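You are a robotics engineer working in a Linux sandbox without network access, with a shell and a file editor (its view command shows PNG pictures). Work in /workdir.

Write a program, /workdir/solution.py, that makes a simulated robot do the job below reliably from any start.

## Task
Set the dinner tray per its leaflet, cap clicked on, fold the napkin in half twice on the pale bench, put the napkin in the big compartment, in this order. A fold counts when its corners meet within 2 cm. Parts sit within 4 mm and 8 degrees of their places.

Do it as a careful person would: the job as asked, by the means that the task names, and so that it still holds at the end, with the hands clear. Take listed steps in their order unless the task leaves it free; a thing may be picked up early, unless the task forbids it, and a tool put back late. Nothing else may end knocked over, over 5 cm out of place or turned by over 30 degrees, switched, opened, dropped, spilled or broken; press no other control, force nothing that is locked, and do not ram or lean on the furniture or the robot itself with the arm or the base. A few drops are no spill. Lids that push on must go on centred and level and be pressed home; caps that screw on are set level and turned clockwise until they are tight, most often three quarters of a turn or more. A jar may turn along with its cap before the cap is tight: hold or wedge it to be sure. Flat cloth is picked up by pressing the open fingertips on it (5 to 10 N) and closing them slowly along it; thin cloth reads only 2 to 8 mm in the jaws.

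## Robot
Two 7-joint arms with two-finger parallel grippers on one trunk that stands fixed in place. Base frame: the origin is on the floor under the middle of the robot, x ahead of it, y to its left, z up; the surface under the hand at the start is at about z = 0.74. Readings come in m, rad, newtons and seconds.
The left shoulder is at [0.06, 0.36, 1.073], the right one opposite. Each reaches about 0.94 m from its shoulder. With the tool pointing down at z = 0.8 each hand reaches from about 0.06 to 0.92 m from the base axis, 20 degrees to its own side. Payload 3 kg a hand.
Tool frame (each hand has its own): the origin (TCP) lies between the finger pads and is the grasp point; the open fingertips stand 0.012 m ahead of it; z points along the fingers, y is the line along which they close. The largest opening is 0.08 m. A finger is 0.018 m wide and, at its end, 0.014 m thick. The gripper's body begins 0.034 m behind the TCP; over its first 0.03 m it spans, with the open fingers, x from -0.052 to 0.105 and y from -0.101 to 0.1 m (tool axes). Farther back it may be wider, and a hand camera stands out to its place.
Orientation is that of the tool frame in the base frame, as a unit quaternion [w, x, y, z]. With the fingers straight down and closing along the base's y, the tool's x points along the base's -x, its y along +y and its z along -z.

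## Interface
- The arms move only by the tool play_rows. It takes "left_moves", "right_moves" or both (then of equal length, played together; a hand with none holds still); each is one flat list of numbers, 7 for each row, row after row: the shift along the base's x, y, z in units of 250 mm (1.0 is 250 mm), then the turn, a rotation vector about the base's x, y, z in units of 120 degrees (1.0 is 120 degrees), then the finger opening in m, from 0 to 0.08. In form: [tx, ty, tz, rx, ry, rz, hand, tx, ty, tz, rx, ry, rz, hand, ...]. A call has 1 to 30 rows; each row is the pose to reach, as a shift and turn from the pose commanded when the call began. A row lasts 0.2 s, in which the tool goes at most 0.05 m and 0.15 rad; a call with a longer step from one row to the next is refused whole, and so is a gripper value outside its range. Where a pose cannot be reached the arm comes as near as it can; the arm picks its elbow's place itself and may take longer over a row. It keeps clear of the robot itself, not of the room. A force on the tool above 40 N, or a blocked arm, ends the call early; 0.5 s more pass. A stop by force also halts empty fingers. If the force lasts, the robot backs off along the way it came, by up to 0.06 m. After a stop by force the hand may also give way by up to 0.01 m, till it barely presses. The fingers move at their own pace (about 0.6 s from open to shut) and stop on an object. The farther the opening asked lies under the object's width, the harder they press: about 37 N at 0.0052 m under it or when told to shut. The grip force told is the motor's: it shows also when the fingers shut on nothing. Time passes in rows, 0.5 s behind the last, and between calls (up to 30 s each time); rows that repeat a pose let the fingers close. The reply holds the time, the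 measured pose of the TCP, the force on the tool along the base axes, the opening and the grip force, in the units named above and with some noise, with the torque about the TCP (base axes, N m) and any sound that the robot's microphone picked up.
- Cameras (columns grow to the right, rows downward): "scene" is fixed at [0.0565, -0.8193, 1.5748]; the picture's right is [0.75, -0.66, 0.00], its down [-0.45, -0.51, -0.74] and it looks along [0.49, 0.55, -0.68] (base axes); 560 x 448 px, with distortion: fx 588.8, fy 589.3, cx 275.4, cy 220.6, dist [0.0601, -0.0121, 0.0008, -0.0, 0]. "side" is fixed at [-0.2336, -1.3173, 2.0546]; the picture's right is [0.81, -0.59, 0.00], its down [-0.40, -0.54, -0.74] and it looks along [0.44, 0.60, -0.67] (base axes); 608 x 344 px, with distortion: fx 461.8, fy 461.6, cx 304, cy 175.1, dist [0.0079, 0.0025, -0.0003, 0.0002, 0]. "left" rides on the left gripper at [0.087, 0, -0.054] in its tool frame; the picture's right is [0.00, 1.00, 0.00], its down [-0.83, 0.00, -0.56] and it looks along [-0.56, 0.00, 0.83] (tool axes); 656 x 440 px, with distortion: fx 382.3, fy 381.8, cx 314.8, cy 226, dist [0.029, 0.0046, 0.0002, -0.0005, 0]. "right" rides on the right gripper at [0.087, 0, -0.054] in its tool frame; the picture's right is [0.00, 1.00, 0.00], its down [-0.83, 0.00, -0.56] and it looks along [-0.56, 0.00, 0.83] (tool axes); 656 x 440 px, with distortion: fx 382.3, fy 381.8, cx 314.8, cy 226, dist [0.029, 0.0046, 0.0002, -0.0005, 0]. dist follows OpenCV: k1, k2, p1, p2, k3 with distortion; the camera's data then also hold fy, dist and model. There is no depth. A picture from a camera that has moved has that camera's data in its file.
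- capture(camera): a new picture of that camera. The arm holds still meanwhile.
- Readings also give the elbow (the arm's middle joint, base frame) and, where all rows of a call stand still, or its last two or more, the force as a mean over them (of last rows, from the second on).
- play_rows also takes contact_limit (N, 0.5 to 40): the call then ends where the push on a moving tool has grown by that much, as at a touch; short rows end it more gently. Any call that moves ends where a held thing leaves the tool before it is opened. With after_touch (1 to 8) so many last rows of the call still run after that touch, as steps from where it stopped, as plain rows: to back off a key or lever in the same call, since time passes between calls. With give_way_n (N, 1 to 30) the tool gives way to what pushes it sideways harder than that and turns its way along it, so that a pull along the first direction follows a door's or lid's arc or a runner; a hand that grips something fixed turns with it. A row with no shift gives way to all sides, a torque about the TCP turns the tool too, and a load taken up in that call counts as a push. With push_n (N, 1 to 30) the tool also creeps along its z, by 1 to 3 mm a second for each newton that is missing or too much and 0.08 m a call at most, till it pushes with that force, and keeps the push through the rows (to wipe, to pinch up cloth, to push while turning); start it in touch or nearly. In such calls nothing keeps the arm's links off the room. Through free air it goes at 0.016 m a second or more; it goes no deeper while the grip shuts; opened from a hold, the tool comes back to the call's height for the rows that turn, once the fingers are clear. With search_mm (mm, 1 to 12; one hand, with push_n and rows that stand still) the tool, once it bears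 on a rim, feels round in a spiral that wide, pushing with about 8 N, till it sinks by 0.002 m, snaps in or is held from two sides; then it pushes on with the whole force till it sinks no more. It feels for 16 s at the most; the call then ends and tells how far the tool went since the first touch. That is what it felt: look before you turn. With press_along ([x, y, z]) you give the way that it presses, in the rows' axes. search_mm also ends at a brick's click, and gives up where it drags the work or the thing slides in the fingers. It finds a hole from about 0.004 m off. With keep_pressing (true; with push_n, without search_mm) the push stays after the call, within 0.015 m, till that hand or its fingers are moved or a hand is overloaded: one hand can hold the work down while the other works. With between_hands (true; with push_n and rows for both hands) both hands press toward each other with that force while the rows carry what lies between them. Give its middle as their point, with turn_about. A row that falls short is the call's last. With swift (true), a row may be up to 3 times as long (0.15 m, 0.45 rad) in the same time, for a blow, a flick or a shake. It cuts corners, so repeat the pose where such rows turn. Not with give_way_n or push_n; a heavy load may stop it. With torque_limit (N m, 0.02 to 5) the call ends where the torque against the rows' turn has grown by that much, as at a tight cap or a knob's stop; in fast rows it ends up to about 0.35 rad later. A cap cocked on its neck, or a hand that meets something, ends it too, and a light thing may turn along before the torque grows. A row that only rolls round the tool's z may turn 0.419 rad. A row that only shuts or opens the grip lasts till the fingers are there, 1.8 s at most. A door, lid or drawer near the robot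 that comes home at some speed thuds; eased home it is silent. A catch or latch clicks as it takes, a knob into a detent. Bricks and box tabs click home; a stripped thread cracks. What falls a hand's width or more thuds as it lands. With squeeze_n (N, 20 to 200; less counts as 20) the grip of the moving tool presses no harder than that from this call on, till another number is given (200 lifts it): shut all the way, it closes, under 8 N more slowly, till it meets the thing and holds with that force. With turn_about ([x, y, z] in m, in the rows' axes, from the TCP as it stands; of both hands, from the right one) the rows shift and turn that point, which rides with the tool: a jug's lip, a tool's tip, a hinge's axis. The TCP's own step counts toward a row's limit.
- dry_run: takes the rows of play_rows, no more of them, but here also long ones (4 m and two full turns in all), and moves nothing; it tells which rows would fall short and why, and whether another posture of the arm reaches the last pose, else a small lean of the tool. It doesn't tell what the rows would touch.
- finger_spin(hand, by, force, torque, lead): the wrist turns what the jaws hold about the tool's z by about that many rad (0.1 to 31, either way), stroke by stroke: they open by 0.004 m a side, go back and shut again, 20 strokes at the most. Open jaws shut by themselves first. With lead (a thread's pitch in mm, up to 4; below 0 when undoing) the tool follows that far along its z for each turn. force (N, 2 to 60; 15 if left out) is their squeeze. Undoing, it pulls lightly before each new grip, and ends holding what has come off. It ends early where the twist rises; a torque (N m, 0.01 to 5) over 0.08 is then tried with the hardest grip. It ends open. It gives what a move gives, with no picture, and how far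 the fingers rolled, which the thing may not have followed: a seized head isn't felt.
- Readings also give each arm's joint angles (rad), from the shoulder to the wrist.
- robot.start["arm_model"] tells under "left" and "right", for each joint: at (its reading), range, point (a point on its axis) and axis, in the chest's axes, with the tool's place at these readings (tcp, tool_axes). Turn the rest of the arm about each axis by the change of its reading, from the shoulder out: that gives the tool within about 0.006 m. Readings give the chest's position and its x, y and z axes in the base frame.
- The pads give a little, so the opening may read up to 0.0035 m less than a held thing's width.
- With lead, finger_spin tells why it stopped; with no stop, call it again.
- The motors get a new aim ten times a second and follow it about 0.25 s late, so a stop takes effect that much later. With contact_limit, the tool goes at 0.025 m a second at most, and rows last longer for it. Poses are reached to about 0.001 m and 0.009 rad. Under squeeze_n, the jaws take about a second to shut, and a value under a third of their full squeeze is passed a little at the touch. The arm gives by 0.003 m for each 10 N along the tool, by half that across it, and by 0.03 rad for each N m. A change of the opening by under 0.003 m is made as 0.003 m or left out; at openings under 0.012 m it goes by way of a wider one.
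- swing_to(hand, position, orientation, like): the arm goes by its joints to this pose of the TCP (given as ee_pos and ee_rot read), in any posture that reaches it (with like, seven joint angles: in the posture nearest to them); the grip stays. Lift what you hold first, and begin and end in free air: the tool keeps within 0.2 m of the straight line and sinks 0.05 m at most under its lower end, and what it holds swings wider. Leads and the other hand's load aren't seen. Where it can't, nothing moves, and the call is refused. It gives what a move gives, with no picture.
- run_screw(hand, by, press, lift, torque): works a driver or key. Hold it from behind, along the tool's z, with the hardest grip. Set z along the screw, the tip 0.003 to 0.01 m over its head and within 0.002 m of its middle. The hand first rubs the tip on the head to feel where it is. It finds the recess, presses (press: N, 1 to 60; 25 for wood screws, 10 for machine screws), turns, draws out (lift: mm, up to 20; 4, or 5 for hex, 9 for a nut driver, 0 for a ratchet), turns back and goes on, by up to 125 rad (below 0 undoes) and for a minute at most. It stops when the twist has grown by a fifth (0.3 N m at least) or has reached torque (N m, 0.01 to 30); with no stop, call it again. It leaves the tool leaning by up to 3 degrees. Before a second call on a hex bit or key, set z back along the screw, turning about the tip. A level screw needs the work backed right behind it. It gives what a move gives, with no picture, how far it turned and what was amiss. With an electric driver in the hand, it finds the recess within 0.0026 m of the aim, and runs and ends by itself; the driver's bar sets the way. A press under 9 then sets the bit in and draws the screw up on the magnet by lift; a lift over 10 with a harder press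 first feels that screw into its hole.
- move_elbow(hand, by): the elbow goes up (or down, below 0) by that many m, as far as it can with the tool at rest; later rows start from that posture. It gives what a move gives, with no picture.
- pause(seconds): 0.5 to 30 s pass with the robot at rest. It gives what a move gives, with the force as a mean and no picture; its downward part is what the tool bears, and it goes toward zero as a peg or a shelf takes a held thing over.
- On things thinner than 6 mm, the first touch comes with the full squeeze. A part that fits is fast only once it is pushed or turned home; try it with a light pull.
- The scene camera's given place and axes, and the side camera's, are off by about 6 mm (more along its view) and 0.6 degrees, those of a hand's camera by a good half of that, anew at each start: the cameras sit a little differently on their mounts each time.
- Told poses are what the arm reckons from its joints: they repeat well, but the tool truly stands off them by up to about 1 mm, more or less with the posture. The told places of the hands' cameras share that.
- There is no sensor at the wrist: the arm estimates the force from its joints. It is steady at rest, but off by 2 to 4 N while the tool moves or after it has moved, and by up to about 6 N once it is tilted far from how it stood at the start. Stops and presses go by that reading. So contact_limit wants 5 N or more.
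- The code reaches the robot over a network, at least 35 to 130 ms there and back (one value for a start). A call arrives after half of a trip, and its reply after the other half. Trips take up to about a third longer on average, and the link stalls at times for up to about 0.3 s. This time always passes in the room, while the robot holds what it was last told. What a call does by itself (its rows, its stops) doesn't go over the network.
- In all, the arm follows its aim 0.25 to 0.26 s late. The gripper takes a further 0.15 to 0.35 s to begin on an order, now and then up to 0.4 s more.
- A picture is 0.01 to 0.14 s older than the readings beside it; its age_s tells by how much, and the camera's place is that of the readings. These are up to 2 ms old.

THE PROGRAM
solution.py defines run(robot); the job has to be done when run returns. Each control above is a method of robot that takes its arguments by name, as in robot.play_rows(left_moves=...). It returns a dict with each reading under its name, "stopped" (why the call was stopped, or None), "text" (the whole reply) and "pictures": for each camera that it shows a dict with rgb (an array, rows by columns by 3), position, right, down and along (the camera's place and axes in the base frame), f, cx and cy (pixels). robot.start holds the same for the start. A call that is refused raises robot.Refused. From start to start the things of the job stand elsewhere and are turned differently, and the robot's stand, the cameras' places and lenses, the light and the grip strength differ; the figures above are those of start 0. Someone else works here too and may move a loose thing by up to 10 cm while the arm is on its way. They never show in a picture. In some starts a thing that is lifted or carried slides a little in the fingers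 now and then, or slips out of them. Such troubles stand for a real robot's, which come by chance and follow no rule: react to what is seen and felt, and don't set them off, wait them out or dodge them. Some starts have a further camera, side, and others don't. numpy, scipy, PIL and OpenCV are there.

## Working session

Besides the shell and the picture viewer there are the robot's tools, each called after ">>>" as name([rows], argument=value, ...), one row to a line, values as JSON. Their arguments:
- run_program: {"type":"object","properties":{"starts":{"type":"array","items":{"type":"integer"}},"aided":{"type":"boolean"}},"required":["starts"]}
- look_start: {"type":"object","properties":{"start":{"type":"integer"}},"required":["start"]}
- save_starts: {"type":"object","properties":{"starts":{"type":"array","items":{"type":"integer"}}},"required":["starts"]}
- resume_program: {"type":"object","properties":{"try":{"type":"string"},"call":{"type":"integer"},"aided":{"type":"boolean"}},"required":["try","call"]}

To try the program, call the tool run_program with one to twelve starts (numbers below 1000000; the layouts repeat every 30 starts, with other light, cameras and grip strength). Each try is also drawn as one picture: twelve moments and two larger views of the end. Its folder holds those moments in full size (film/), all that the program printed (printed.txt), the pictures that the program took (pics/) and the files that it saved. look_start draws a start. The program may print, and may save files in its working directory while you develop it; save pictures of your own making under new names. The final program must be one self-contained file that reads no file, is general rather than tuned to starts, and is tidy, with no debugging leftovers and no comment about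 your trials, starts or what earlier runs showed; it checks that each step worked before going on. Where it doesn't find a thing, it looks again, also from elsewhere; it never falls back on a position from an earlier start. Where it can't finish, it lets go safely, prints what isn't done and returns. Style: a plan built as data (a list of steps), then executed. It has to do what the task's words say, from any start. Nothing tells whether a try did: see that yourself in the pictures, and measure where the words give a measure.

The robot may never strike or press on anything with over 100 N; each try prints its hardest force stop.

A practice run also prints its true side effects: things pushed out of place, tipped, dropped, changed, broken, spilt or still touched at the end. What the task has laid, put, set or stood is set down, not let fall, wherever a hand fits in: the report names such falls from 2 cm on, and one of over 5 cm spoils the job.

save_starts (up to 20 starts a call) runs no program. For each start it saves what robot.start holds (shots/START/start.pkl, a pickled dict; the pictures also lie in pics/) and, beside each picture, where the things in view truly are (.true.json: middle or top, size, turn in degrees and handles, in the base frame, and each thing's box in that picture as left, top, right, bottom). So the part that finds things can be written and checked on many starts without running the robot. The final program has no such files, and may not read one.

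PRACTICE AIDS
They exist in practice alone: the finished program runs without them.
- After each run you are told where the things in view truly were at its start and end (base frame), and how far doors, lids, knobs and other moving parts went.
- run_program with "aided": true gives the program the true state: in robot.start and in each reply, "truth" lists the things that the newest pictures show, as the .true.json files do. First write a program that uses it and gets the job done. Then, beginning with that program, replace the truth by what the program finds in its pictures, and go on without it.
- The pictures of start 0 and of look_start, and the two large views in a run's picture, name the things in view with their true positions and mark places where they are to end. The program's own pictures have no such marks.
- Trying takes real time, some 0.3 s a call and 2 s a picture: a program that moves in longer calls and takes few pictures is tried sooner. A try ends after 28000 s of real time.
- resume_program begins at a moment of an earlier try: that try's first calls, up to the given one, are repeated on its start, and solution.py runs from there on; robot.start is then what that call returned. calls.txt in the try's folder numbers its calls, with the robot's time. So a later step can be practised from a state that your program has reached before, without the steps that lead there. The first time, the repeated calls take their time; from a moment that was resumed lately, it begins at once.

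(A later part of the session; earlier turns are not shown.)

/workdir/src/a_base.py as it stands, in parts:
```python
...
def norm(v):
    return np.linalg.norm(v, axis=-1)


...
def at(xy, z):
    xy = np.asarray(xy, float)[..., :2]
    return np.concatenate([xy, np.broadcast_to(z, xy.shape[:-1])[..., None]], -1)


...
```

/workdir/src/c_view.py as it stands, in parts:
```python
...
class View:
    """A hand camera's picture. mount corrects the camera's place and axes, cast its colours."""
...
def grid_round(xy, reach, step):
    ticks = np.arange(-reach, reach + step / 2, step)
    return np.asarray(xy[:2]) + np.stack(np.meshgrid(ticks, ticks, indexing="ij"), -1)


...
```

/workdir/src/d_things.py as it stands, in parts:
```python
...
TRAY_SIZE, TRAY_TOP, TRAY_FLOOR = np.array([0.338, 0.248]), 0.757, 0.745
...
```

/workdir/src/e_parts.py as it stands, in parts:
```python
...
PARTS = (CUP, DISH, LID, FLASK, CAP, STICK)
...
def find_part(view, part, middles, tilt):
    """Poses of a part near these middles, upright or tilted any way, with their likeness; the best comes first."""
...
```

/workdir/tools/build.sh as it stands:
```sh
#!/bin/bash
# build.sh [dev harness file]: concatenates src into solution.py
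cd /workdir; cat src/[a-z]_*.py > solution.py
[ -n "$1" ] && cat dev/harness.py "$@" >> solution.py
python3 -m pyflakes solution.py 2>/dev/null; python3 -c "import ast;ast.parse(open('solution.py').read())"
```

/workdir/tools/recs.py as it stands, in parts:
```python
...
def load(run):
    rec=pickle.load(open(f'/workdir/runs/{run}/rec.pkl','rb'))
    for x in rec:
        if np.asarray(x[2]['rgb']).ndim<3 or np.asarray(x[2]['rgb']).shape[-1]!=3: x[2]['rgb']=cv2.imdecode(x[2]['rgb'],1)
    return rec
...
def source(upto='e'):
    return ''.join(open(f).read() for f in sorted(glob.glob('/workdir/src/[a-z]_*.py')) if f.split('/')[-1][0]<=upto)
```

```bash
cd /workdir; cat src/g_tray.py src/z_plan.py; cat dev/harness.py dev/t2.py
```

```text
# ---------------------------------------------------------------- setting the tray

# spot: in the tray's frame; foot: height of the part's underside; yaw: of the hand that sets it;
# drop: how far over the seat a chopstick is let go, since the fingers don't fit into the slot
Seat = namedtuple("Seat", "part spot foot yaw under drop", defaults=(None, 0.0))
CUP_SEAT = Seat(CUP, CUP_WELL, TRAY_FLOOR, 90)
DISH_SEAT = Seat(DISH, DISH_WELL, TRAY_FLOOR, 90)
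LID_SEAT = Seat(LID, CUP_WELL, 0.811, 0, CUP_SEAT)
FLASK_SEAT = Seat(FLASK, FLASK_WELL, TRAY_FLOOR, 90)
CAP_SEAT = Seat(CAP, FLASK_WELL, 0.806, 90, FLASK_SEAT)
INNER_STICK_SEAT = Seat(STICK, (-0.143, 0.0), SLOT_RIBS, 90, None, 0.003)
OUTER_STICK_SEAT = Seat(STICK, (-0.154, 0.0), SLOT_RIBS, 90, None, 0.0065)
SURVEYED, CLICKED = "surveyed", "clicked"


def lies(pose):
    return pose[3] > 50


def stick_rest(job, pose):
    """The height of a chopstick's middle where it lies on the bench and the trays."""
    along = np.linspace(-STICK.height / 2, STICK.height / 2, 71)
    floor = job.floor(pose[:2] + np.outer(along, heading(pose[4])))
    return np.min(np.max(floor - np.outer(np.linspace(-0.15, 0.15, 61), along), 1)) + STICK.radius


def parts_in(job, view, part, tilt):
    """The well fitting poses of a part in a picture, other than in seats that are filled."""
    spot = view.on_plane(view.centre, BENCH)[0]
    grid = grid_round(spot, 0.18, 0.002 if part is STICK else 0.003 if tilt else 0.0025).reshape(-1, 2)
    grid = grid[grid[:, 0] > job.edge]
    if part is STICK:
        middles = at(grid, PREP_TOP + STICK.radius)
    elif tilt > 45:
        middles = at(grid, job.floor(grid, 0.008) + part.radius)
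    else:
        middles = at(grid, job.floor(grid, part.radius - 0.01) + part.height / 2)
        for seat in (step.result for step in PLAN if isinstance(step.result, Seat) and step.result.part is part):
            pose = job.seat_pose(seat)
            middles = np.r_[middles, at(grid_round(pose, 0.012, 0.002).reshape(-1, 2), pose[2] + tilt * 2e-4)]
    taken = [job.seat_pose(seat) for seat in job.offsets if seat.part is part]
    fits = []
    for pose, score in find_part(view, part, middles, tilt):
        if score > 0.55 and all(apart(part, pose, other) > 0.006 for other in taken):
            fits.append((pose, score))
            taken.append(pose)
    return fits[:(2 if part is STICK else 1) - sum(seat.part is part for seat in job.offsets)]


def note_parts(job, view, wanted=None):
    """Notes where the loose parts are in a picture. The one wanted is also looked for leaning or lying."""
    for part in PARTS:
        if part is not STICK and any(seat.part is part for seat in job.offsets):
            continue
        fits = parts_in(job, view, part, 90 if part is STICK else 0)
        for tilt in (18, 90) if part is wanted and part is not STICK else ():
            if not fits or fits[0][1] < 0.65:
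                fits = sorted(fits + parts_in(job, view, part, tilt), key=lambda fit: -fit[1])[:1]
        if fits or part is wanted:
            job.loose[part] = [pose for pose, _ in fits]


def locate(job, part):
    """Looks for a part where it was last seen or held, then all over the bench."""
    known = [pose[:2] for pose in job.loose[part][:1]] + ([] if job.lost_at is None else [job.lost_at])
    round_about = [job.prep[:2], (job.prep[:2] + job.tray[:2]) / 2, placed((-0.04, 0.04), job.tray),
                   placed((0.05, -0.1), job.tray), placed((0.03, -0.14), job.prep), placed((0.0, 0.12), job.prep)]
    for turn in (0, 60):
        for spot in known + round_about:
            view = look_down_on(job, spot, turn=turn)
            note_parts(job, view, part)
            if job.loose[part]:
                return max(job.loose[part], key=lambda pose: pose[0])
    raise Failed(f"the {part.name} is nowhere to be seen")


def close_look(job, part, pose, yaw):
    """A picture from just over a part; a chopstick lies across it, so that both its ends show."""
    if part is STICK:
        return job.look("right", looking_at(pose, 0.22, wrap(pose[4] - 120, 180) + 30, 30))
    over = job.lowest(pose, yaw, hand_underside(WIDE), 0.012) + 0.012
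    return job.look("right", (at(pose, max(over, pose[2] + part.height / 2 + 0.04)), down(yaw), WIDE))


def measure(job, part, pose, yaw):
    """A part's exact pose from a close look; None if it isn't near the pose given."""
    view = close_look(job, part, pose, yaw)
    around = grid_round(pose, 0.009, 0.001).reshape(-1, 2)
    if part is STICK:
        pose = fit_part(view, part, pose, lean=2.0, reaches=(6, 3, 2))[0]
        level = stick_rest(job, pose)
        pose[:3] = at(view.on_plane(view.project(pose[:3]), level)[0], level)
        fits = [fit_part(view, part, pose, lean=2.0)]
    elif lies(pose):
        fits = find_part(view, part, at(around[::2], pose[2]), 90)
    else:
        fits = find_part(view, part, at(around, pose[2]), 0)[:1]
        freed = fits and fit_part(view, part, fits[0][0], 0.003, 0.003, 8.0)[0]
        if not fits or fits[0][1] < 0.55 or freed[3] > 4 or abs(freed[2] - pose[2]) > 0.003:
            middles = at(around[::2], pose[2])
            sight = (view.origin - middles) / (view.origin - middles)[:, 2:]
            middles = np.concatenate([middles + sight * rise for rise in (-0.004, 0.001, 0.006)])
            fits = [(found, score + 0.04) for found, score in fits]
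            fits += [fit for tilt in (8, 20) for fit in find_part(view, part, middles, tilt)]
    pose, score = max(fits, key=lambda fit: fit[1], default=(None, 0))
    return pose if score > 0.45 else None


def grasp_point(part, pose):
    axis = tipped(*pose[3:])[:, 2]
    if part is STICK:
        return pose[:3] + (part.grip - part.radius) * UP
    if lies(pose):
        return pose[:3] + (min(part.grip, 0.6 * part.height) - part.height / 2) * axis + 0.003 * UP
    return pose[:3] + (part.grip - part.height / 2) * axis


def grasp_yaw(job, part, pose, liked):
    """The yaw nearest to the one liked that leaves the hand room round a part."""
    grasp, underside = grasp_point(part, pose), hand_underside(opening_for(part, pose))
    yaws = sorted(range(-60, 165, 5), key=lambda yaw: abs(yaw - liked))
    if lies(pose):
        yaws = [pose[4]] if part is STICK else [pose[4] + 180, pose[4]]
    yaws = [yaw for yaw, spare in (free_yaw("right", grasp, yaw) for yaw in yaws) if spare > 10 or part is STICK]
    for margin in (0.012, 0.008, 0.005, 0.002) if not lies(pose) else (0.002,):
        for yaw in yaws:
            if job.lowest(grasp, yaw, underside, margin, pose) < grasp[2]:
                return yaw
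    return min(yaws, key=lambda yaw: job.lowest(grasp, yaw, underside, 0.002, pose))


def opening_for(part, pose):
    return min(WIDE, 2 * part.radius + 0.02) if lies(pose) and part is not STICK else part.opening


def spot_part(job, seat):
    """Finds a seat's part and measures its pose."""
    part = seat.part
    for _ in range(3):
        rough = locate(job, part)
        pose = measure(job, part, rough, grasp_yaw(job, part, rough, seat.yaw))
        job.loose[part] = [other for other in job.loose[part] if other is not rough]
        if pose is not None:
            job.loose[part].insert(0, pose)
            return pose
        job.lost_at = rough[:2]
    raise Failed(f"the {part.name} does not show from close by")


def take(job, part, pose, liked):
    """Grips a part from above. Gives how much higher than is usual the hand holds it."""
    arms = job.arms
    grasp, yaw, opening = grasp_point(part, pose), grasp_yaw(job, part, pose, liked), opening_for(part, pose)
    lean = np.zeros(3) if lies(pose) else at(left_of(heading(pose[4])), 0) * min(pose[3], 25)
    rotation = Rotation.from_rotvec(lean, degrees=True) * down(yaw)
    start = grasp - rotation.apply([0, 0, max(0.025, part.height - part.grip + 0.022) if not lies(pose) else 0.045])
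    arms.go({"right": (at(start, max(start[2], arms.pos("right")[2])), rotation, opening)}, {"right": (start,)})
    least = job.lowest(grasp, yaw, hand_underside(opening), 0.0, pose) + 0.001 if lies(pose) else 0
    for sink in (0.0, 0.007, 0.014) if part is STICK else (0.0,):
        goal = at(grasp, max(grasp[2] - sink, least))
        arms.move("right", (goal, None, opening), speed=0.025, contact_limit=6)
        short = arms.pos("right")[2] - goal[2]
        if short > (0.012 if lies(pose) and part is not STICK else 0.004):
            raise Failed(f"the fingers met something beside the {part.name}")
        arms.move("right", *[(None, None, max(0.0, part.width - 0.006))] * 2, squeeze_n=40)
        if arms.holds("right") and abs(arms.opening("right") - part.width) < 0.0035:
            job.loose[part].pop(0)
            return max(0.0, arms.pos("right")[2] - grasp[2] + sink) * lies(pose)
        arms.move("right", (None, None, opening))
    raise Failed(f"the fingers missed the {part.name}")


def carry(job, part, pose, over, xy, yaw):
    """Takes the part in the hand, whose underside is so far below the TCP, low over all things to a spot."""
    arms = job.arms
    start, yaws = arms.pos("right"), (arms.yaw("right"), yaw)
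    load = np.concatenate([circle(radius * part.radius, -over, 24)[0] for radius in (0.5, 1.0)])
    if lies(pose):
        load = np.concatenate([load + (x, 0, 0) for x in np.linspace(-0.55, 0.55, 31) * part.height])
    underside, ways = np.concatenate([hand_underside(part.width), load[::3 if lies(pose) else 1]]), []
    lanes = xy[0] + np.array([0.0, 0.03] if part is STICK else [0.07, 0.10, 0.13])
    for bends in [[]] + [[(lane, start[1]), (lane, xy[1])] for lane in lanes]:
        corners = np.array([start[:2], *bends, xy[:2]])
        way = np.r_[0, np.cumsum(norm(np.diff(corners, axis=0)) + 1e-6)]
        along = np.linspace(0, way[-1], math.ceil(way[-1] / 0.02) + 1)
        track = np.stack([np.interp(along, way, column) for column in corners.T], 1)
        turns = np.interp(along, way[-1] * np.array([0.3, 0.65]), yaws)
        heights = np.array([job.lowest(spot, turn, underside, 0.012) + 0.010 for spot, turn in zip(track, turns)])
        heights[0] = max(heights[0], start[2] + 0.008)
        heights = np.max(ndimage.maximum_filter1d(heights, 3) - 0.6 * np.abs(along[:, None] - along), 1)
        ways.append((np.sum((heights - over - BENCH + 0.01) ** 2) * along[1],
                     [{"right": (at(spot, z), down(turn))} for spot, z, turn in zip(track, heights, turns)]))
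    path = min(ways, key=lambda way: way[0])[1]
    width = arms.opening("right")
    arms.go({"right": (start + 0.008 * UP,)}, path[0], speed=0.06)
    arms.go(*path[1:], speed=0.125)
    if not arms.holds("right") or abs(arms.opening("right") - width) > 0.0025:
        raise Failed(f"the {part.name} has slipped")


def set_down(arms, height):
    """Lowers the right hand till what it holds stands, which should be at about this height of the TCP."""
    here = arms.pos("right")
    if here[2] > height + 0.02:
        arms.go({"right": (at(here, height + 0.015),)}, speed=0.08)
    arms.move("right", (at(here, height - 0.005),), speed=0.025, contact_limit=6)
    return arms.pos("right")[2] - height


def stand_up(job, part, pose):
    """Stands the lying part in the hand on the free bench; held from its foot's side, it is only turned round."""
    arms = job.arms
    from_top = abs(wrap(arms.yaw("right") - pose[4])) > 90
    spot, grip = placed((-0.03, 0.2), job.tray), min(part.grip, 0.6 * part.height)
    carry(job, part, pose, part.radius + 0.003, spot, 90 if from_top else 0)
    if from_top:
        pitch = max(p for p in range(45, 81) if grip + (0.034, -0.035) @ heading(p) > 0.008 or p == 45)
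        arms.go({"right": (at(spot, BENCH + grip + 0.02), down(90, -pitch))}, speed=0.06, turn_speed=0.5)
        set_down(arms, BENCH + np.array([part.radius, grip]) @ heading(pitch))
    else:
        set_down(arms, BENCH + part.radius + 0.003)
    arms.move("right", *[(None, None, opening_for(part, pose))] * 3)
    back = arms.pos("right") - arms.rot("right").apply([0, 0, 0.045]) + 0.015 * UP
    arms.go({"right": (back,)}, {"right": (at(back, SAFE_HEIGHT + 0.03), down(arms.yaw("right")))}, speed=0.1)
    job.lost_at = spot


def press_home(arms):
    """Presses the cap in the hand on till it is heard to click."""
    for options in ({"push_n": 25}, {"push_n": 30, "search_mm": 4}):
        if not arms.snaps:
            arms.move("right", *[(None,)] * 8, **options)


def press_down(arms, pose):
    """Presses a cap that sits on the flask home with the shut fingertips."""
    top = at(pose, pose[2] + CAP.height / 2)
    arms.travel(right=tips_at(top + 0.03 * UP, down(90), 0.0))
    arms.move("right", tips_at(top, down(90)), speed=0.025, contact_limit=6)
    arms.move("right", *[(None,)] * 8, push_n=28)
    arms.rise("right", 0.05)
    arms.snaps += 1


def off_seat(job, seat, pose):
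    """How far a part stands off its seat, in the tray's frame; None if it doesn't sit in it."""
    if pose is None:
        return None
    offset, meant = seen_from(pose, job.tray) - seat.spot, job.seat_pose(seat)
    turn = norm(tipped(*pose[3:])[:, 2] - tipped(*meant[3:])[:, 2])
    near = norm(offset / (0.004, 0.0065 if seat.part is STICK else 0.004)) < 1 and abs(pose[2] - meant[2]) < 0.004
    return offset if near and turn < math.radians(6) else None


def fill_seat(job, seat):
    arms, part = job.arms, seat.part
    for _ in range(3):
        pose = spot_part(job, seat)
        if off_seat(job, seat, pose) is not None:
            if part is CAP:
                press_down(arms, pose)
            return
        raised = take(job, part, pose, seat.yaw)
        if part is STICK or not lies(pose):
            break
        stand_up(job, part, pose)
    else:
        raise Failed(f"the {part.name} does not stay upright")
    goal = job.seat_pose(seat)
    carry(job, part, pose, part.grip + raised, goal, seat.yaw + job.tray[2])
    height = seat.foot + part.grip + raised + seat.drop
    arms.snaps = 0
    if set_down(arms, height + 0.005 * (part is STICK)) < 0.012 and part is CAP:
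        press_home(arms)
    arms.move("right", (None, None, 0.0125 if part is STICK else arms.opening("right") + 0.014))
    arms.rise("right", 0.06)
    job.lost_at = goal[:2]


def check_seat(job, seat):
    """Looks whether a seat has been filled, and whether the earlier ones still are."""
    pose = measure(job, seat.part, job.seat_pose(seat), seat.yaw + job.tray[2])
    for _ in range(2):
        view = job.look("right", looking_at(placed((-0.10, 0), job.tray), 0.25, 0, 24))
        job.tray, _, traced = fit_tray([view], job.tray, job.mount["right"], 0)
        if traced > 0.5:
            break
        find_dinner_tray(job)
    fits = {other: fit_part(view, other.part, job.seat_pose(other), 0.002) for other in job.offsets}
    shown = [other for other, (found, score) in fits.items() if score > 0.4 and off_seat(job, other, found) is not None]
    if off_seat(job, seat, pose) is not None and (seat is not CAP_SEAT or job.arms.snaps):
        job.offsets[seat] = off_seat(job, seat, pose)
        job.loose[seat.part] = [other for other in job.loose[seat.part] if apart(seat.part, other, pose) > 0.006]
        job.lost_at = None
        shown.append(seat)
    job.offsets = {other: offset for other, offset in job.offsets.items()
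                   if other in shown or other in [top.under for top in shown]}
    job.done = (job.done - set(fits)) | set(job.offsets)


# ---------------------------------------------------------------- the plan

# A step acts, and its check then notes in job.done whether the result is there; it may also strike earlier ones.
Step = namedtuple("Step", "what result act check tries")
PLAN = [
    Step("look round", SURVEYED, lambda job, _: survey(job), None, 3),
    Step("stand the tea cup in its well", CUP_SEAT, fill_seat, check_seat, 6),
    Step("stand the dipping dish in its well", DISH_SEAT, fill_seat, check_seat, 6),
    Step("put the lid on the cup", LID_SEAT, fill_seat, check_seat, 6),
    Step("stand the vinegar flask in its well", FLASK_SEAT, fill_seat, check_seat, 6),
    Step("click the cap on the flask", CAP_SEAT, fill_seat, check_seat, 6),
    Step("lay the first chopstick in the slot", INNER_STICK_SEAT, fill_seat, check_seat, 6),
    Step("lay the second chopstick in the slot", OUTER_STICK_SEAT, fill_seat, check_seat, 6),
]


def attempt(job, action, step):
    """Runs a step's act or check; if that fails, the hands let go."""
    try:
        action(job, step.result)
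    except (Failed, job.arms.robot.Refused) as trouble:
        print(f"{step.what}: {trouble}")
        let_go(job)


def run(robot):
    job, tried = Job(robot), Counter()
    while open_steps := [step for step in PLAN if step.result not in job.done]:
        step = open_steps[0]
        if tried[step.what] == step.tries:
            print("Not done:", "; ".join(step.what for step in open_steps))
            return
        tried[step.what] += 1
        attempt(job, step.act, step)
        if step.check:
            attempt(job, step.check, step)
    print("The job is done.")

# ================= dev harness
import sys,pickle,time,os,traceback
sys.path.insert(0,'/workdir/dev')
from dbg import Spy, quiet, start_no
REC=[]; SPY=[None]
def truth(name):
    return [t for t in SPY[0].truth or [] if t['name']==name]
_look=Job.look
def _rec_look(self,hand,waypoint=None,tag=None):
    v=_look(self,hand,waypoint); r=SPY[0]; f=sys._getframe(1)
    tag=tag or f.f_code.co_name
    pic=dict(r.pic['pictures'][hand]); pic['rgb']=cv2.imencode('.png',np.asarray(pic['rgb']))[1]
    REC.append((tag,hand,pic,r.pic.get('truth'),dict({k:v for k,v in r.last.items() if k.startswith(('left','right'))},call=r.n,mount=self.mount[hand],cast=self.cast[hand])))
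    print('LOOK',len(REC)-1,tag,hand)
    v.truth=r.pic.get('truth'); v.index=len(REC)-1
    return v
Job.look=_rec_look
def harness(body):
    def run(robot):
        quiet(); SPY[0]=Spy(robot)
        try: body(SPY[0])
        except Exception: print(traceback.format_exc())
        finally: pickle.dump(REC,open('rec.pkl','wb'))
    return run
def note_truth(tag,part,pose,score=None):
    ts=[t for t in SPY[0].truth or [] if part.name in t['name'] and (part is not CUP or 'lid' not in t['name'])]
    if not ts: print('T',tag,part.name,pose,score); return
    t=min(ts,key=lambda t:norm(pose[:3]-t['centre'])); print('T',tag,part.name,'err',((pose[:3]-t['centre'])*1000).round(1),'tilt',round(pose[3],1),t['tilt'],'yaw',round(pose[4]),score and round(score,2))
def spy(name,after):
    f=globals()[name]
    def g(*a,**k):
        r=f(*a,**k); after(r,*a,**k); return r
    globals()[name]=g
spy('measure',lambda r,job,part,*a: note_truth('measure',part,r) if r is not None else print('T measure none',part.name))
spy('find_part',lambda r,view,part,m,tilt: sys._getframe(2).f_code.co_name!='parts_in' and print('T   close',tilt,[(round(p[3]),round(float(s),2)) for p,s in r[:3]]))
spy('parts_in',lambda r,job,view,part,tilt: print('T found',part.name,tilt,[round(float(s),2) for _,s in r]) if tilt and part is not STICK or not r or r[-1][1]<.6 else 0)
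spy('survey',lambda r,job: print('T survey',job.tray,job.prep,job.leaflet,job.edge,job.mount['right']))
_attempt=attempt
def attempt(job,action,step):
    print('STEP',step.what,action.__name__); _attempt(job,action,step)
    if action is step.check: print('T offsets',{s.part.name:(o*1000).round(1).tolist() for s,o in job.offsets.items()},job.tray)
run=harness(run)
```

```bash
cd /workdir; cat tools/recs.py tools/rec.py tools/log.sh; ls runs | tail -30; cat dev/dbg.py
```

```text
import pickle,cv2,numpy as np,glob,re
def load(run):
    rec=pickle.load(open(f'/workdir/runs/{run}/rec.pkl','rb'))
    for x in rec:
        if np.asarray(x[2]['rgb']).ndim<3 or np.asarray(x[2]['rgb']).shape[-1]!=3: x[2]['rgb']=cv2.imdecode(x[2]['rgb'],1)
    return rec
def runs(*pre): return sorted(d.split('/')[-1] for p in pre for d in glob.glob(f'/workdir/runs/{p}*') if glob.glob(d+'/rec.pkl'))
def source(upto='e'):
    return ''.join(open(f).read() for f in sorted(glob.glob('/workdir/src/[a-z]_*.py')) if f.split('/')[-1][0]<=upto)
import sys,pickle,glob,cv2,numpy as np,re
sys.path.insert(0,'/workdir/tools'); sys.path.insert(0,'/workdir/dev'); from montage import montage
# rec.py cols scale tagregex runs...
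cols,scale,rx=int(sys.argv[1]),float(sys.argv[2]),sys.argv[3]
ims=[];labs=[]
for r in sys.argv[4:]:
    try: rec=__import__('recs').load(r)
    except Exception as e: print(r,e); continue
    for i,x in enumerate(rec):
        if re.fullmatch(rx,x[0]) or re.fullmatch(rx,str(i)):
            im=np.asarray(x[2]['rgb'])[...,::-1].astype(float); ims.append(np.clip(im*235/np.percentile(im,99),0,255).astype(np.uint8)); labs.append(r.replace('start','s')+f' {i} '+x[0])
montage(ims,'/workdir/view/out.png',cols,scale,labs)
#!/bin/bash
sed 's/stops so far.*//; s/ rt=[0-9.]*//; s/play_rows //; s/{} //' /workdir/runs/$1/log.txt | grep -v " capture " | cut -c1-${2:-260}
064_start8
065_start8
066_start8
067_start0
068_start7
069_start0
069_start10
069_start12
069_start2
069_start20
069_start23
069_start26
069_start41
069_start47
069_start5
069_start6
069_start9
070_start5
071_start10
071_start12
071_start20
071_start23
071_start41
071_start47
071_start56
071_start6
071_start63
071_start9
072_start9
073_start9
import sys,time,json,os,pickle
sys.path.insert(0,'/workdir/dev'); sys.path.insert(0,'/workdir/tools')
import numpy as np, cv2
from base import *
np.set_printoptions(precision=4,suppress=True,linewidth=200)
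class Spy:
    """logs calls"""
    def __init__(s,robot,verbose=True):
        s._r=robot; s.start=robot.start; s.Refused=robot.Refused; s.n=0; s.truth=robot.start.get('truth'); s.verbose=verbose; s.t0=time.time(); s.last=robot.start
    def __getattr__(s,name):
        f=getattr(s._r,name)
        def g(**k):
            t=time.time()
            try: r=f(**k)
            except s.Refused as e:
                print('  REFUSED',name,e); raise
            s.n+=1
            if r.get('truth'): s.truth=r['truth']
            if 'left_ee_pos' in r: s.last=r
            if name=='capture': s.pic=r
            if s.verbose:
                opts={a:b for a,b in k.items() if not a.endswith('_moves')}
                msg=f"  #{s.n} {name} {opts} rt={time.time()-t:.1f}"
                if 'left_ee_pos' in r and name!='capture':
                    msg+=f" t={r['time']}"
                    for h in HANDS:
                        if h+'_moves' in k or name!='play_rows':
                            msg+=f" | {h[0]}[{len(k.get(h+'_moves',[]))//7}] {r[h+'_ee_pos']} F{r[h+'_contact_force']} o={r[h+'_opening']} g={r[h+'_grasp_force']}"
                    extra=[l for l in r['text'].split('\n') if not l.startswith(('time','left_','right_','chest','left joints','right joints'))]
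                    if extra: msg+=' || '+' / '.join(extra).replace('the force on the tool changed by as much as was asked; the commanded pose now lies on the row\'s line, as far along as the tool got','touch').replace('out of reach, approached as far as the arm can','SHORT')
                elif name=='dry_run': msg+=r['text'].replace('\n',' / ')
                print(msg,flush=True)
            return r
        return g
    def thing(s,name):
        for t in s.truth or []:
            if t['name']==name: return t
def topview(v,x0,x1,y0,y1,z,res=0.001):
    X,Y=np.meshgrid(np.arange(x1,x0,-res),np.arange(y1,y0,-res),indexing='ij')
    uv=v.project(np.stack([X,Y,0*X+z],-1)).astype(np.float32)
    return cv2.remap(v.rgb,uv[...,0],uv[...,1],cv2.INTER_LINEAR)
def load_view(path):
    d=json.load(open(path[:-4]+'.json')); d['rgb']=cv2.imread(path)[...,::-1].copy(); return View(d)
D=math.radians
def start_no(): return int(os.getcwd().split('start')[-1].split('_')[0])
def look_pose(xy,height,yaw=0.0,pitch=D(34),z0=0.74):
    R=down(yaw,pitch)
    along=R.apply([-0.5626,0,0.8267])
    cam=at(xy,z0)-along*height/abs(along[2])
    return cam-R.apply([0.087,0,-0.054]),R
import builtins
def quiet():
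    f=open('log.txt','w')
    def p(*a,**k):
        k.pop('flush',None); _print(*a,file=f,flush=True,**k)
    builtins.print=p
_print=builtins.print
def pinch(A,spots,opening=0.04,push=7):
    """spots: hand->(xy,R)"""
    A.follow({h:[(at(xy,0.82),R,opening),(at(xy,0.762),)] for h,(xy,R) in spots.items()})
    for h,(xy,R) in spots.items():
        A.move(h,at(xy,0.745),speed=0.02,contact_limit=6)
    A.follow({h:[(None,None,0)]*2 for h in spots},push_n=push)
```

```bash
cd /workdir; python3 tools/rec.py 2 0.8 '17|18' 073_start9; grep -n "^T\|LOOK\|STEP" runs/073_start9/log.txt | cut -c1-200 | tail -40
```

```text
41:T found tea cup 18 []
42:T found tea cup 90 []
43:T found dipping dish 0 []
46:LOOK 11 look_down_on right
47:T found tea cup 0 []
48:T found tea cup 18 []
49:T found tea cup 90 []
50:T found dipping dish 0 []
51:T found tea cup lid 0 []
52:T found vinegar flask 0 []
53:T found flask cap 0 []
54:T found chopstick 90 []
57:LOOK 12 look_down_on right
58:T found tea cup lid 0 []
59:T found vinegar flask 0 [0.59]
60:T found chopstick 90 []
63:LOOK 13 close_look right
64:T   close 0 [(0, 0.82)]
65:T measure tea cup err [1.5 2.7 0.1] tilt 0.4 0 yaw -122 None
66:STEP stand the tea cup in its well check_seat
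69:LOOK 14 close_look right
70:T   close 0 [(0, 0.85)]
71:T measure tea cup err [0.2 1.4 0. ] tilt 0.1 0 yaw 112 None
74:LOOK 15 check_seat right
75:T offsets {'tea cup': [-0.3, -0.6]} [ 0.5226 -0.524   0.0558]
76:STEP stand the dipping dish in its well fill_seat
79:LOOK 16 look_down_on right
80:T found tea cup lid 0 []
81:T found vinegar flask 0 []
82:T found chopstick 90 []
85:LOOK 17 close_look right
86:T   close 0 [(0, 0.67), (0, 0.54)]
87:T measure dipping dish err [ 2.7  2.3 -6.5] tilt 0.1 17 yaw 51 None
97:STEP stand the dipping dish in its well check_seat
100:LOOK 18 close_look right
101:T   close 0 [(0, 0.73), (0, 0.62)]
102:T measure dipping dish err [ 2.   2.1 -5.5] tilt 0.1 15 yaw 103 None
105:LOOK 19 check_seat right
106:T offsets {'tea cup': [-0.3, -0.6], 'dipping dish': [0.0, -1.1]} [ 0.524  -0.5235  0.1801]
107:The job is done.
```

View /workdir/view/out.png

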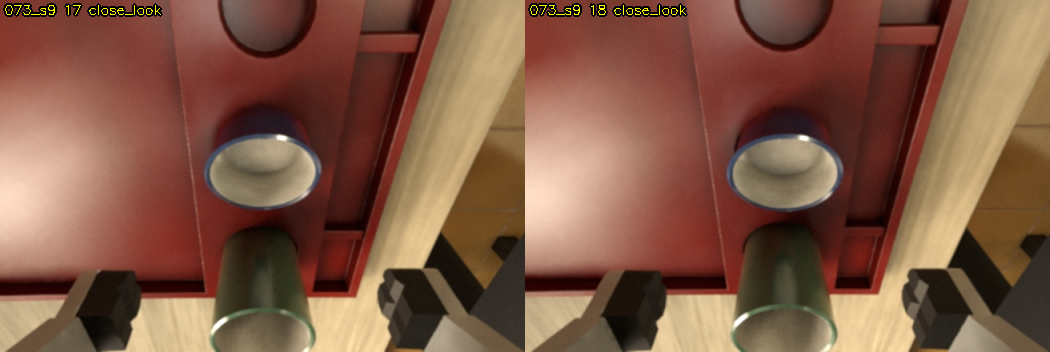

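```bash
cd /workdir; cat > /tmp/tilt.py <<'E'
import sys,time; sys.path.insert(0,'/workdir/tools')
from recs import *
exec(source('e'))
np.set_printoptions(precision=1,suppress=True,linewidth=200)
import pickle
M=pickle.load(open('/workdir/dev/mounts.pkl','rb'))
for run in sys.argv[1:]:
    rec=load(run)
    for i,x in enumerate(rec):
        if x[0]!='close_look': continue
        v=View(x[2],x[4]['mount'],x[4]['cast'],x[4]['right_opening'])
        tcp=np.array(x[4]['right_ee_pos'])
        ts=[t for t in x[3] if any(p.name==t['name'] for p in PARTS[:5])]
        if not ts: continue
        t=min(ts,key=lambda t:norm(np.array(t['centre'][:2])-tcp[:2])-0.01*t['centre'][2])
        if norm(np.array(t['centre'][:2])-tcp[:2])>.012: continue
        part=[p for p in PARTS if p.name==t['name']][0]
        pose=np.array(t['centre']); 
        if t['tilt']>5: pose[2]=TRAY_FLOOR+part.height/2
        around=grid_round(pose+[.002,.001,0],.009,.001).reshape(-1,2)
        t0=time.time()
        out=[]
        fits=find_part(v,part,at(around,pose[2]),0)[:1]
        middles=at(around[::2],pose[2]); sight=(v.origin-middles)/(v.origin-middles)[:,2:]
        middles=np.concatenate([middles+sight*r for r in (-.004,.001,.006)])
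        for tilt in (8,20): fits+=find_part(v,part,middles,tilt)[:1]
        print(run,i,part.name,'true tilt',t['tilt'],'|',' | '.join(f'{s:.2f} t{p[3]:.0f} y{p[4]:.0f} {(p[:3]-t["centre"])*1000}' for p,s in fits),f'{time.time()-t0:.1f}s')
E
python3 /tmp/tilt.py 073_start9 072_start9
```

```text
073_start9 13 tea cup true tilt 0 | 0.84 t1 y40 [ 0.8  1.2 -0.1] | 0.63 t7 y-49 [-2.2  8.7 -3.6] | 0.40 t18 y-150 [10.1 13.6 -5.9] 1.0s
073_start9 14 tea cup true tilt 0 | 0.85 t0 y131 [ 0.2  1.4 -0. ] | 0.66 t7 y-49 [-2.3  8.5 -3.2] | 0.30 t20 y57 [ 1.   9.7 -4.7] 0.9s
073_start9 17 dipping dish true tilt 17 | 0.67 t0 y95 [ 2.7  2.1 -6.5] | 0.82 t13 y86 [ 1.1 -0.3 -0. ] | 0.82 t18 y104 [ 2.8  2.  -4.8] 1.1s
073_start9 18 dipping dish true tilt 15 | 0.73 t0 y80 [ 2.1  2.2 -5.5] | 0.88 t10 y83 [ 1.6  3.1 -4.2] | 0.91 t17 y93 [ 1.  -0.5  0.6] 1.1s
072_start9 11 tea cup true tilt 0 | 0.89 t0 y77 [0.4 1.5 0.1] | 0.69 t7 y-61 [-0.9  3.9 -0.2] | 0.52 t18 y-62 [-4.7 12.6 -4.4] 0.9s
072_start9 14 dipping dish true tilt 0 | 0.93 t0 y60 [0.2 1.4 0.1] | 0.80 t6 y-32 [ 3.9  4.9 -4. ] | 0.68 t21 y-152 [ 5.6  7.5 -4.1] 0.8s
072_start9 17 tea cup lid true tilt 0 | 0.97 t0 y49 [1.7 1.2 0. ] | 0.86 t7 y170 [1.2 1.1 1.8] | 0.75 t19 y-179 [-1.   1.1  6.8] 1.4s
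072_start9 20 vinegar flask true tilt 0 | 0.68 t0 y118 [0.2 1.5 0.3] | 0.67 t1 y-86 [0.2 0.  2.7] | 0.42 t19 y-96 [1.6 4.4 4.7] 2.2s
072_start9 23 flask cap true tilt 0 | 0.97 t0 y-88 [-0.   0.9  0. ] | 0.98 t4 y18 [-0.9  0.5  1.6] | 0.90 t23 y-154 [-4.  -1.1  0.6] 1.2s
```

```bash
cd /workdir; python3 - <<'E'
p='src/g_tray.py'; s=open(p).read()
old=s[s.index("        fits = find_part(view, part, at(around, pose[2]), 0)[:1]"):s.index("    pose, score = max(fits, key=lambda fit: fit[1], default=(None, 0))")]
new='''        middles = at(around, pose[2])
        sight = (view.origin - middles) / (view.origin - middles)[:, 2:]
        raised = np.concatenate([(middles + sight * rise)[::2] for rise in (-0.004, 0.001, 0.006)])
        fits = [(found, score + 0.05) for found, score in find_part(view, part, middles, 0)]
        fits += [fit for tilt in (8, 20) for fit in find_part(view, part, raised, tilt) if fit[0][3] > 6]
'''
s=s.replace(old,new); open(p,'w').write(s)
E
tools/build.sh dev/t2.py; echo 'PLAN[3:]=[]' >> solution.py
```

```text
(no output)
```

>>> resume_program(try="072_start9", call=51, aided=true)

```text
start 9: the program ran to its end; ended at 350 s after 111 calls; force stops 0; side effects: none; picture: runs/074_start9/film.png
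truly, at the start (base frame, m): tea cup middle [0.429, 0.186, 0.78], turned -89.0 degrees; dipping dish middle [0.43, 0.104, 0.757], turned -89.0 degrees; vinegar flask middle [0.431, 0.028, 0.779], turned -89.0 degrees; tea cup lid middle [0.507, 0.147, 0.758], turned -89.0 degrees; walnut chopstick middle [0.341, 0.105, 0.759], turned -89.0 degrees; walnut chopstick middle [0.375, 0.105, 0.759], turned -89.0 degrees; flask cap middle [0.508, 0.057, 0.754], turned -89.0 degrees; napkin middle [0.672, 0.265, 0.757], its own corners [[0.613, 0.327, 0.741], [0.594, 0.187, 0.741], [0.751, 0.199, 0.741], [0.734, 0.344, 0.741]], 25% lying open; pale bench top [0.696, -0.25, 0.74], turned -90.0 degrees; big compartment top [0.576, -0.525, 0.745], turned -90.0 degrees; dinner tray leaflet middle [0.87, -0.243, 0.873], turned -84.0 degrees; bamboo peg middle [0.597, 0.525, 0.791], turned -90.0 degrees; bamboo peg middle [0.553, 0.525, 0.791], turned -90.0 degrees; dinner tray middle [0.521, -0.525, 0.748], turned -90.0 degrees; bamboo peg middle [0.509, 0.525, 0.791], turned -90.0 degrees; chopstick cup middle [0.686, 0.548, 0.79], turned -90.0 degrees
truly, at the end (base frame, m): tea cup middle [0.429, -0.451, 0.781], turned -90.0 degrees; dipping dish middle [0.429, -0.531, 0.765], turned -48.0 degrees; vinegar flask middle [0.431, 0.028, 0.779], turned -89.0 degrees; tea cup lid middle [0.507, 0.147, 0.758], turned -89.0 degrees; walnut chopstick middle [0.341, 0.105, 0.759], turned -89.0 degrees; walnut chopstick middle [0.375, 0.105, 0.759], turned -89.0 degrees; flask cap middle [0.508, 0.057, 0.754], turned -89.0 degrees; napkin middle [0.672, 0.265, 0.757], its own corners [[0.613, 0.327, 0.741], [0.594, 0.187, 0.741], [0.751, 0.199, 0.741], [0.734, 0.344, 0.741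]], 25% lying open; pale bench top [0.696, -0.25, 0.74], turned -90.0 degrees; big compartment top [0.576, -0.525, 0.745], turned -90.0 degrees; dinner tray middle [0.521, -0.525, 0.748], turned -90.0 degrees; bamboo peg middle [0.465, 0.525, 0.791], turned -90.0 degrees; bamboo peg middle [0.509, 0.525, 0.791], turned -90.0 degrees; bamboo peg middle [0.465, 0.57, 0.791], turned -90.0 degrees; bamboo peg middle [0.553, 0.525, 0.791], turned -90.0 degrees; bamboo peg middle [0.509, 0.57, 0.791], turned -90.0 degrees
```

```bash
cd /workdir; tools/log.sh 074_start9 220 | grep -v "T found\|LOOK" | tail -60
```

```text
T   close 20 [(18, 0.85), (18, 0.78), (18, 0.63)]
T measure dipping dish err [ 1.2 -0.2 -0.4] tilt 18.2 17 yaw 90 None
  #76 t=284.0 | r[5] [0.4298, -0.5196, 0.8001] F[1.2, 1.0, -0.2] o=0.08 g=0.1
  #77 {'contact_limit': 6} t=285.5 | r[5] [0.4294, -0.524, 0.7873] F[0.3, 1.4, 0.1] o=0.08 g=0.2 || stopped in row 5 (right hand): touch
stand the dipping dish in its well: the fingers met something beside the dipping dish
  #78 t=286.6 | r[2] [0.4299, -0.524, 0.8268] F[0.9, 1.0, -2.1] o=0.08 g=0.1
  #79 t=287.6 | r[2] [0.4394, -0.5275, 0.89] F[0.4, -0.1, -0.8] o=0.08 g=0.0
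STEP stand the dipping dish in its well check_seat
  #80 t=288.6 | r[2] [0.439, -0.5278, 0.9504] F[0.2, 1.1, -2.1] o=0.08 g=0.0
  #81 swing_to {'hand': 'right', 'position': [0.439, -0.5278, 0.9504], 'orientation': [0.11, 0.699, -0.698, 0.111], 'like': [-0.4157516322733948, -0.058, 0.0, 2.707, 0.0, 0.466, -1.9881655953064747]} t=290.1 | l[0] [0.44
  #82 t=291.9 | r[6] [0.429, -0.5238, 0.8518] F[-0.6, 0.6, -0.4] o=0.08 g=0.0
T   close 0 [(0, 0.75), (0, 0.58)]
T   close 8 [(12, 0.81), (6, 0.73), (11, 0.69)]
T   close 20 [(19, 0.87), (17, 0.85), (19, 0.68)]
T measure dipping dish err [ 1.  -0.5 -0.6] tilt 18.5 17 yaw 91 None
  #84 t=296.8 | r[15] [0.4346, -0.5245, 0.904] F[0.0, -0.1, -1.0] o=0.08 g=0.1
T offsets {'tea cup': [0.2, -1.0]} [ 0.5222 -0.5239  0.1212]
STEP stand the dipping dish in its well fill_seat
  #86 t=298.6 | r[5] [0.3959, -0.5307, 0.9657] F[-0.6, -0.7, -0.3] o=0.08 g=0.1
  #88 t=308.7 | r[14] [0.4337, -0.5272, 0.8517] F[0.0, 0.6, -0.4] o=0.08 g=0.1
T   close 0 [(0, 0.74), (0, 0.54)]
T   close 8 [(12, 0.78), (7, 0.77), (9, 0.66)]
T   close 20 [(19, 0.81), (19, 0.79), (19, 0.6)]
T measure dipping dish err [ 1.2  1.8 -0.8] tilt 19.1 17 yaw 87 None
  #90 t=311.7 | r[5] [0.4307, -0.5159, 0.8002] F[-0.1, 0.3, 0.4] o=0.08 g=0.0
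  #91 {'contact_limit': 6} t=313.3 | r[6] [0.4308, -0.5214, 0.7878] F[-0.3, 0.1, 2.3] o=0.08 g=0.1 || stopped in row 5 (right hand): touch
stand the dipping dish in its well: the fingers met something beside the dipping dish
  #92 t=314.3 | r[2] [0.4302, -0.5216, 0.8269] F[1.0, 1.6, -2.2] o=0.08 g=0.0
  #93 t=315.3 | r[2] [0.4398, -0.525, 0.8903] F[1.3, 0.9, -1.6] o=0.08 g=0.0
STEP stand the dipping dish in its well check_seat
  #94 t=316.3 | r[2] [0.4392, -0.5251, 0.9499] F[1.1, 0.2, -1.8] o=0.08 g=0.1
  #95 swing_to {'hand': 'right', 'position': [0.4392, -0.5251, 0.9499], 'orientation': [0.124, 0.697, -0.697, 0.11], 'like': [-0.4098384734861484, -0.054, 0.0, 2.698, 0.0, 0.499, -1.9773551979045596]} t=317.6 | l[0] [0.4
  #96 t=319.4 | r[6] [0.4286, -0.524, 0.8517] F[-0.2, 0.8, 0.3] o=0.08 g=0.0
T   close 0 [(0, 0.77), (0, 0.55)]
T   close 8 [(11, 0.84), (12, 0.8), (9, 0.71)]
T   close 20 [(19, 0.84), (18, 0.81), (21, 0.64)]
T measure dipping dish err [ 2.2  3.  -4.3] tilt 11.4 17 yaw 118 None
  #98 t=324.4 | r[15] [0.435, -0.5247, 0.9044] F[0.3, -0.3, -0.1] o=0.08 g=0.1
T offsets {'tea cup': [0.2, -1.0]} [ 0.5223 -0.5237  0.202 ]
STEP stand the dipping dish in its well fill_seat
  #100 t=326.2 | r[5] [0.3952, -0.5293, 0.9662] F[-0.2, 0.5, -1.1] o=0.08 g=0.0
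  #102 t=336.9 | r[14] [0.4339, -0.526, 0.8505] F[0.4, 0.7, -0.2] o=0.08 g=0.0
T   close 0 [(0, 0.76), (0, 0.53)]
T   close 8 [(12, 0.88), (9, 0.75), (9, 0.74)]
T   close 20 [(19, 0.87), (18, 0.82), (19, 0.62)]
T measure dipping dish err [ 2.4  2.8 -5.1] tilt 11.9 17 yaw 89 None
  #104 t=339.5 | r[4] [0.4313, -0.5202, 0.7972] F[0.9, 0.9, -0.6] o=0.08 g=0.1
  #105 {'contact_limit': 6} t=341.2 | r[6] [0.4315, -0.5236, 0.7825] F[0.0, -0.4, -0.4] o=0.08 g=0.1 || stopped in row 6 (right hand): touch
stand the dipping dish in its well: the fingers met something beside the dipping dish
  #106 t=342.2 | r[2] [0.4309, -0.5234, 0.8218] F[0.4, 0.2, -2.0] o=0.08 g=0.1
  #107 t=343.2 | r[2] [0.4404, -0.5269, 0.89] F[1.2, 1.2, -1.6] o=0.08 g=0.1
STEP stand the dipping dish in its well check_seat
  #108 t=344.9 | r[5] [0.4294, -0.5251, 0.8519] F[1.5, -0.6, -1.2] o=0.08 g=0.2
T   close 0 [(0, 0.77), (0, 0.52)]
T   close 8 [(12, 0.8), (8, 0.78), (9, 0.61)]
T   close 20 [(19, 0.87), (18, 0.81), (19, 0.66)]
T measure dipping dish err [ 0.8 -0.4 -0.2] tilt 18.9 17 yaw 90 None
  #110 t=349.7 | r[15] [0.4352, -0.5243, 0.9052] F[-0.5, 1.1, -0.9] o=0.08 g=0.1
T offsets {'tea cup': [0.2, -1.0]} [ 0.5224 -0.5239  0.1679]
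Not done: stand the dipping dish in its well
```

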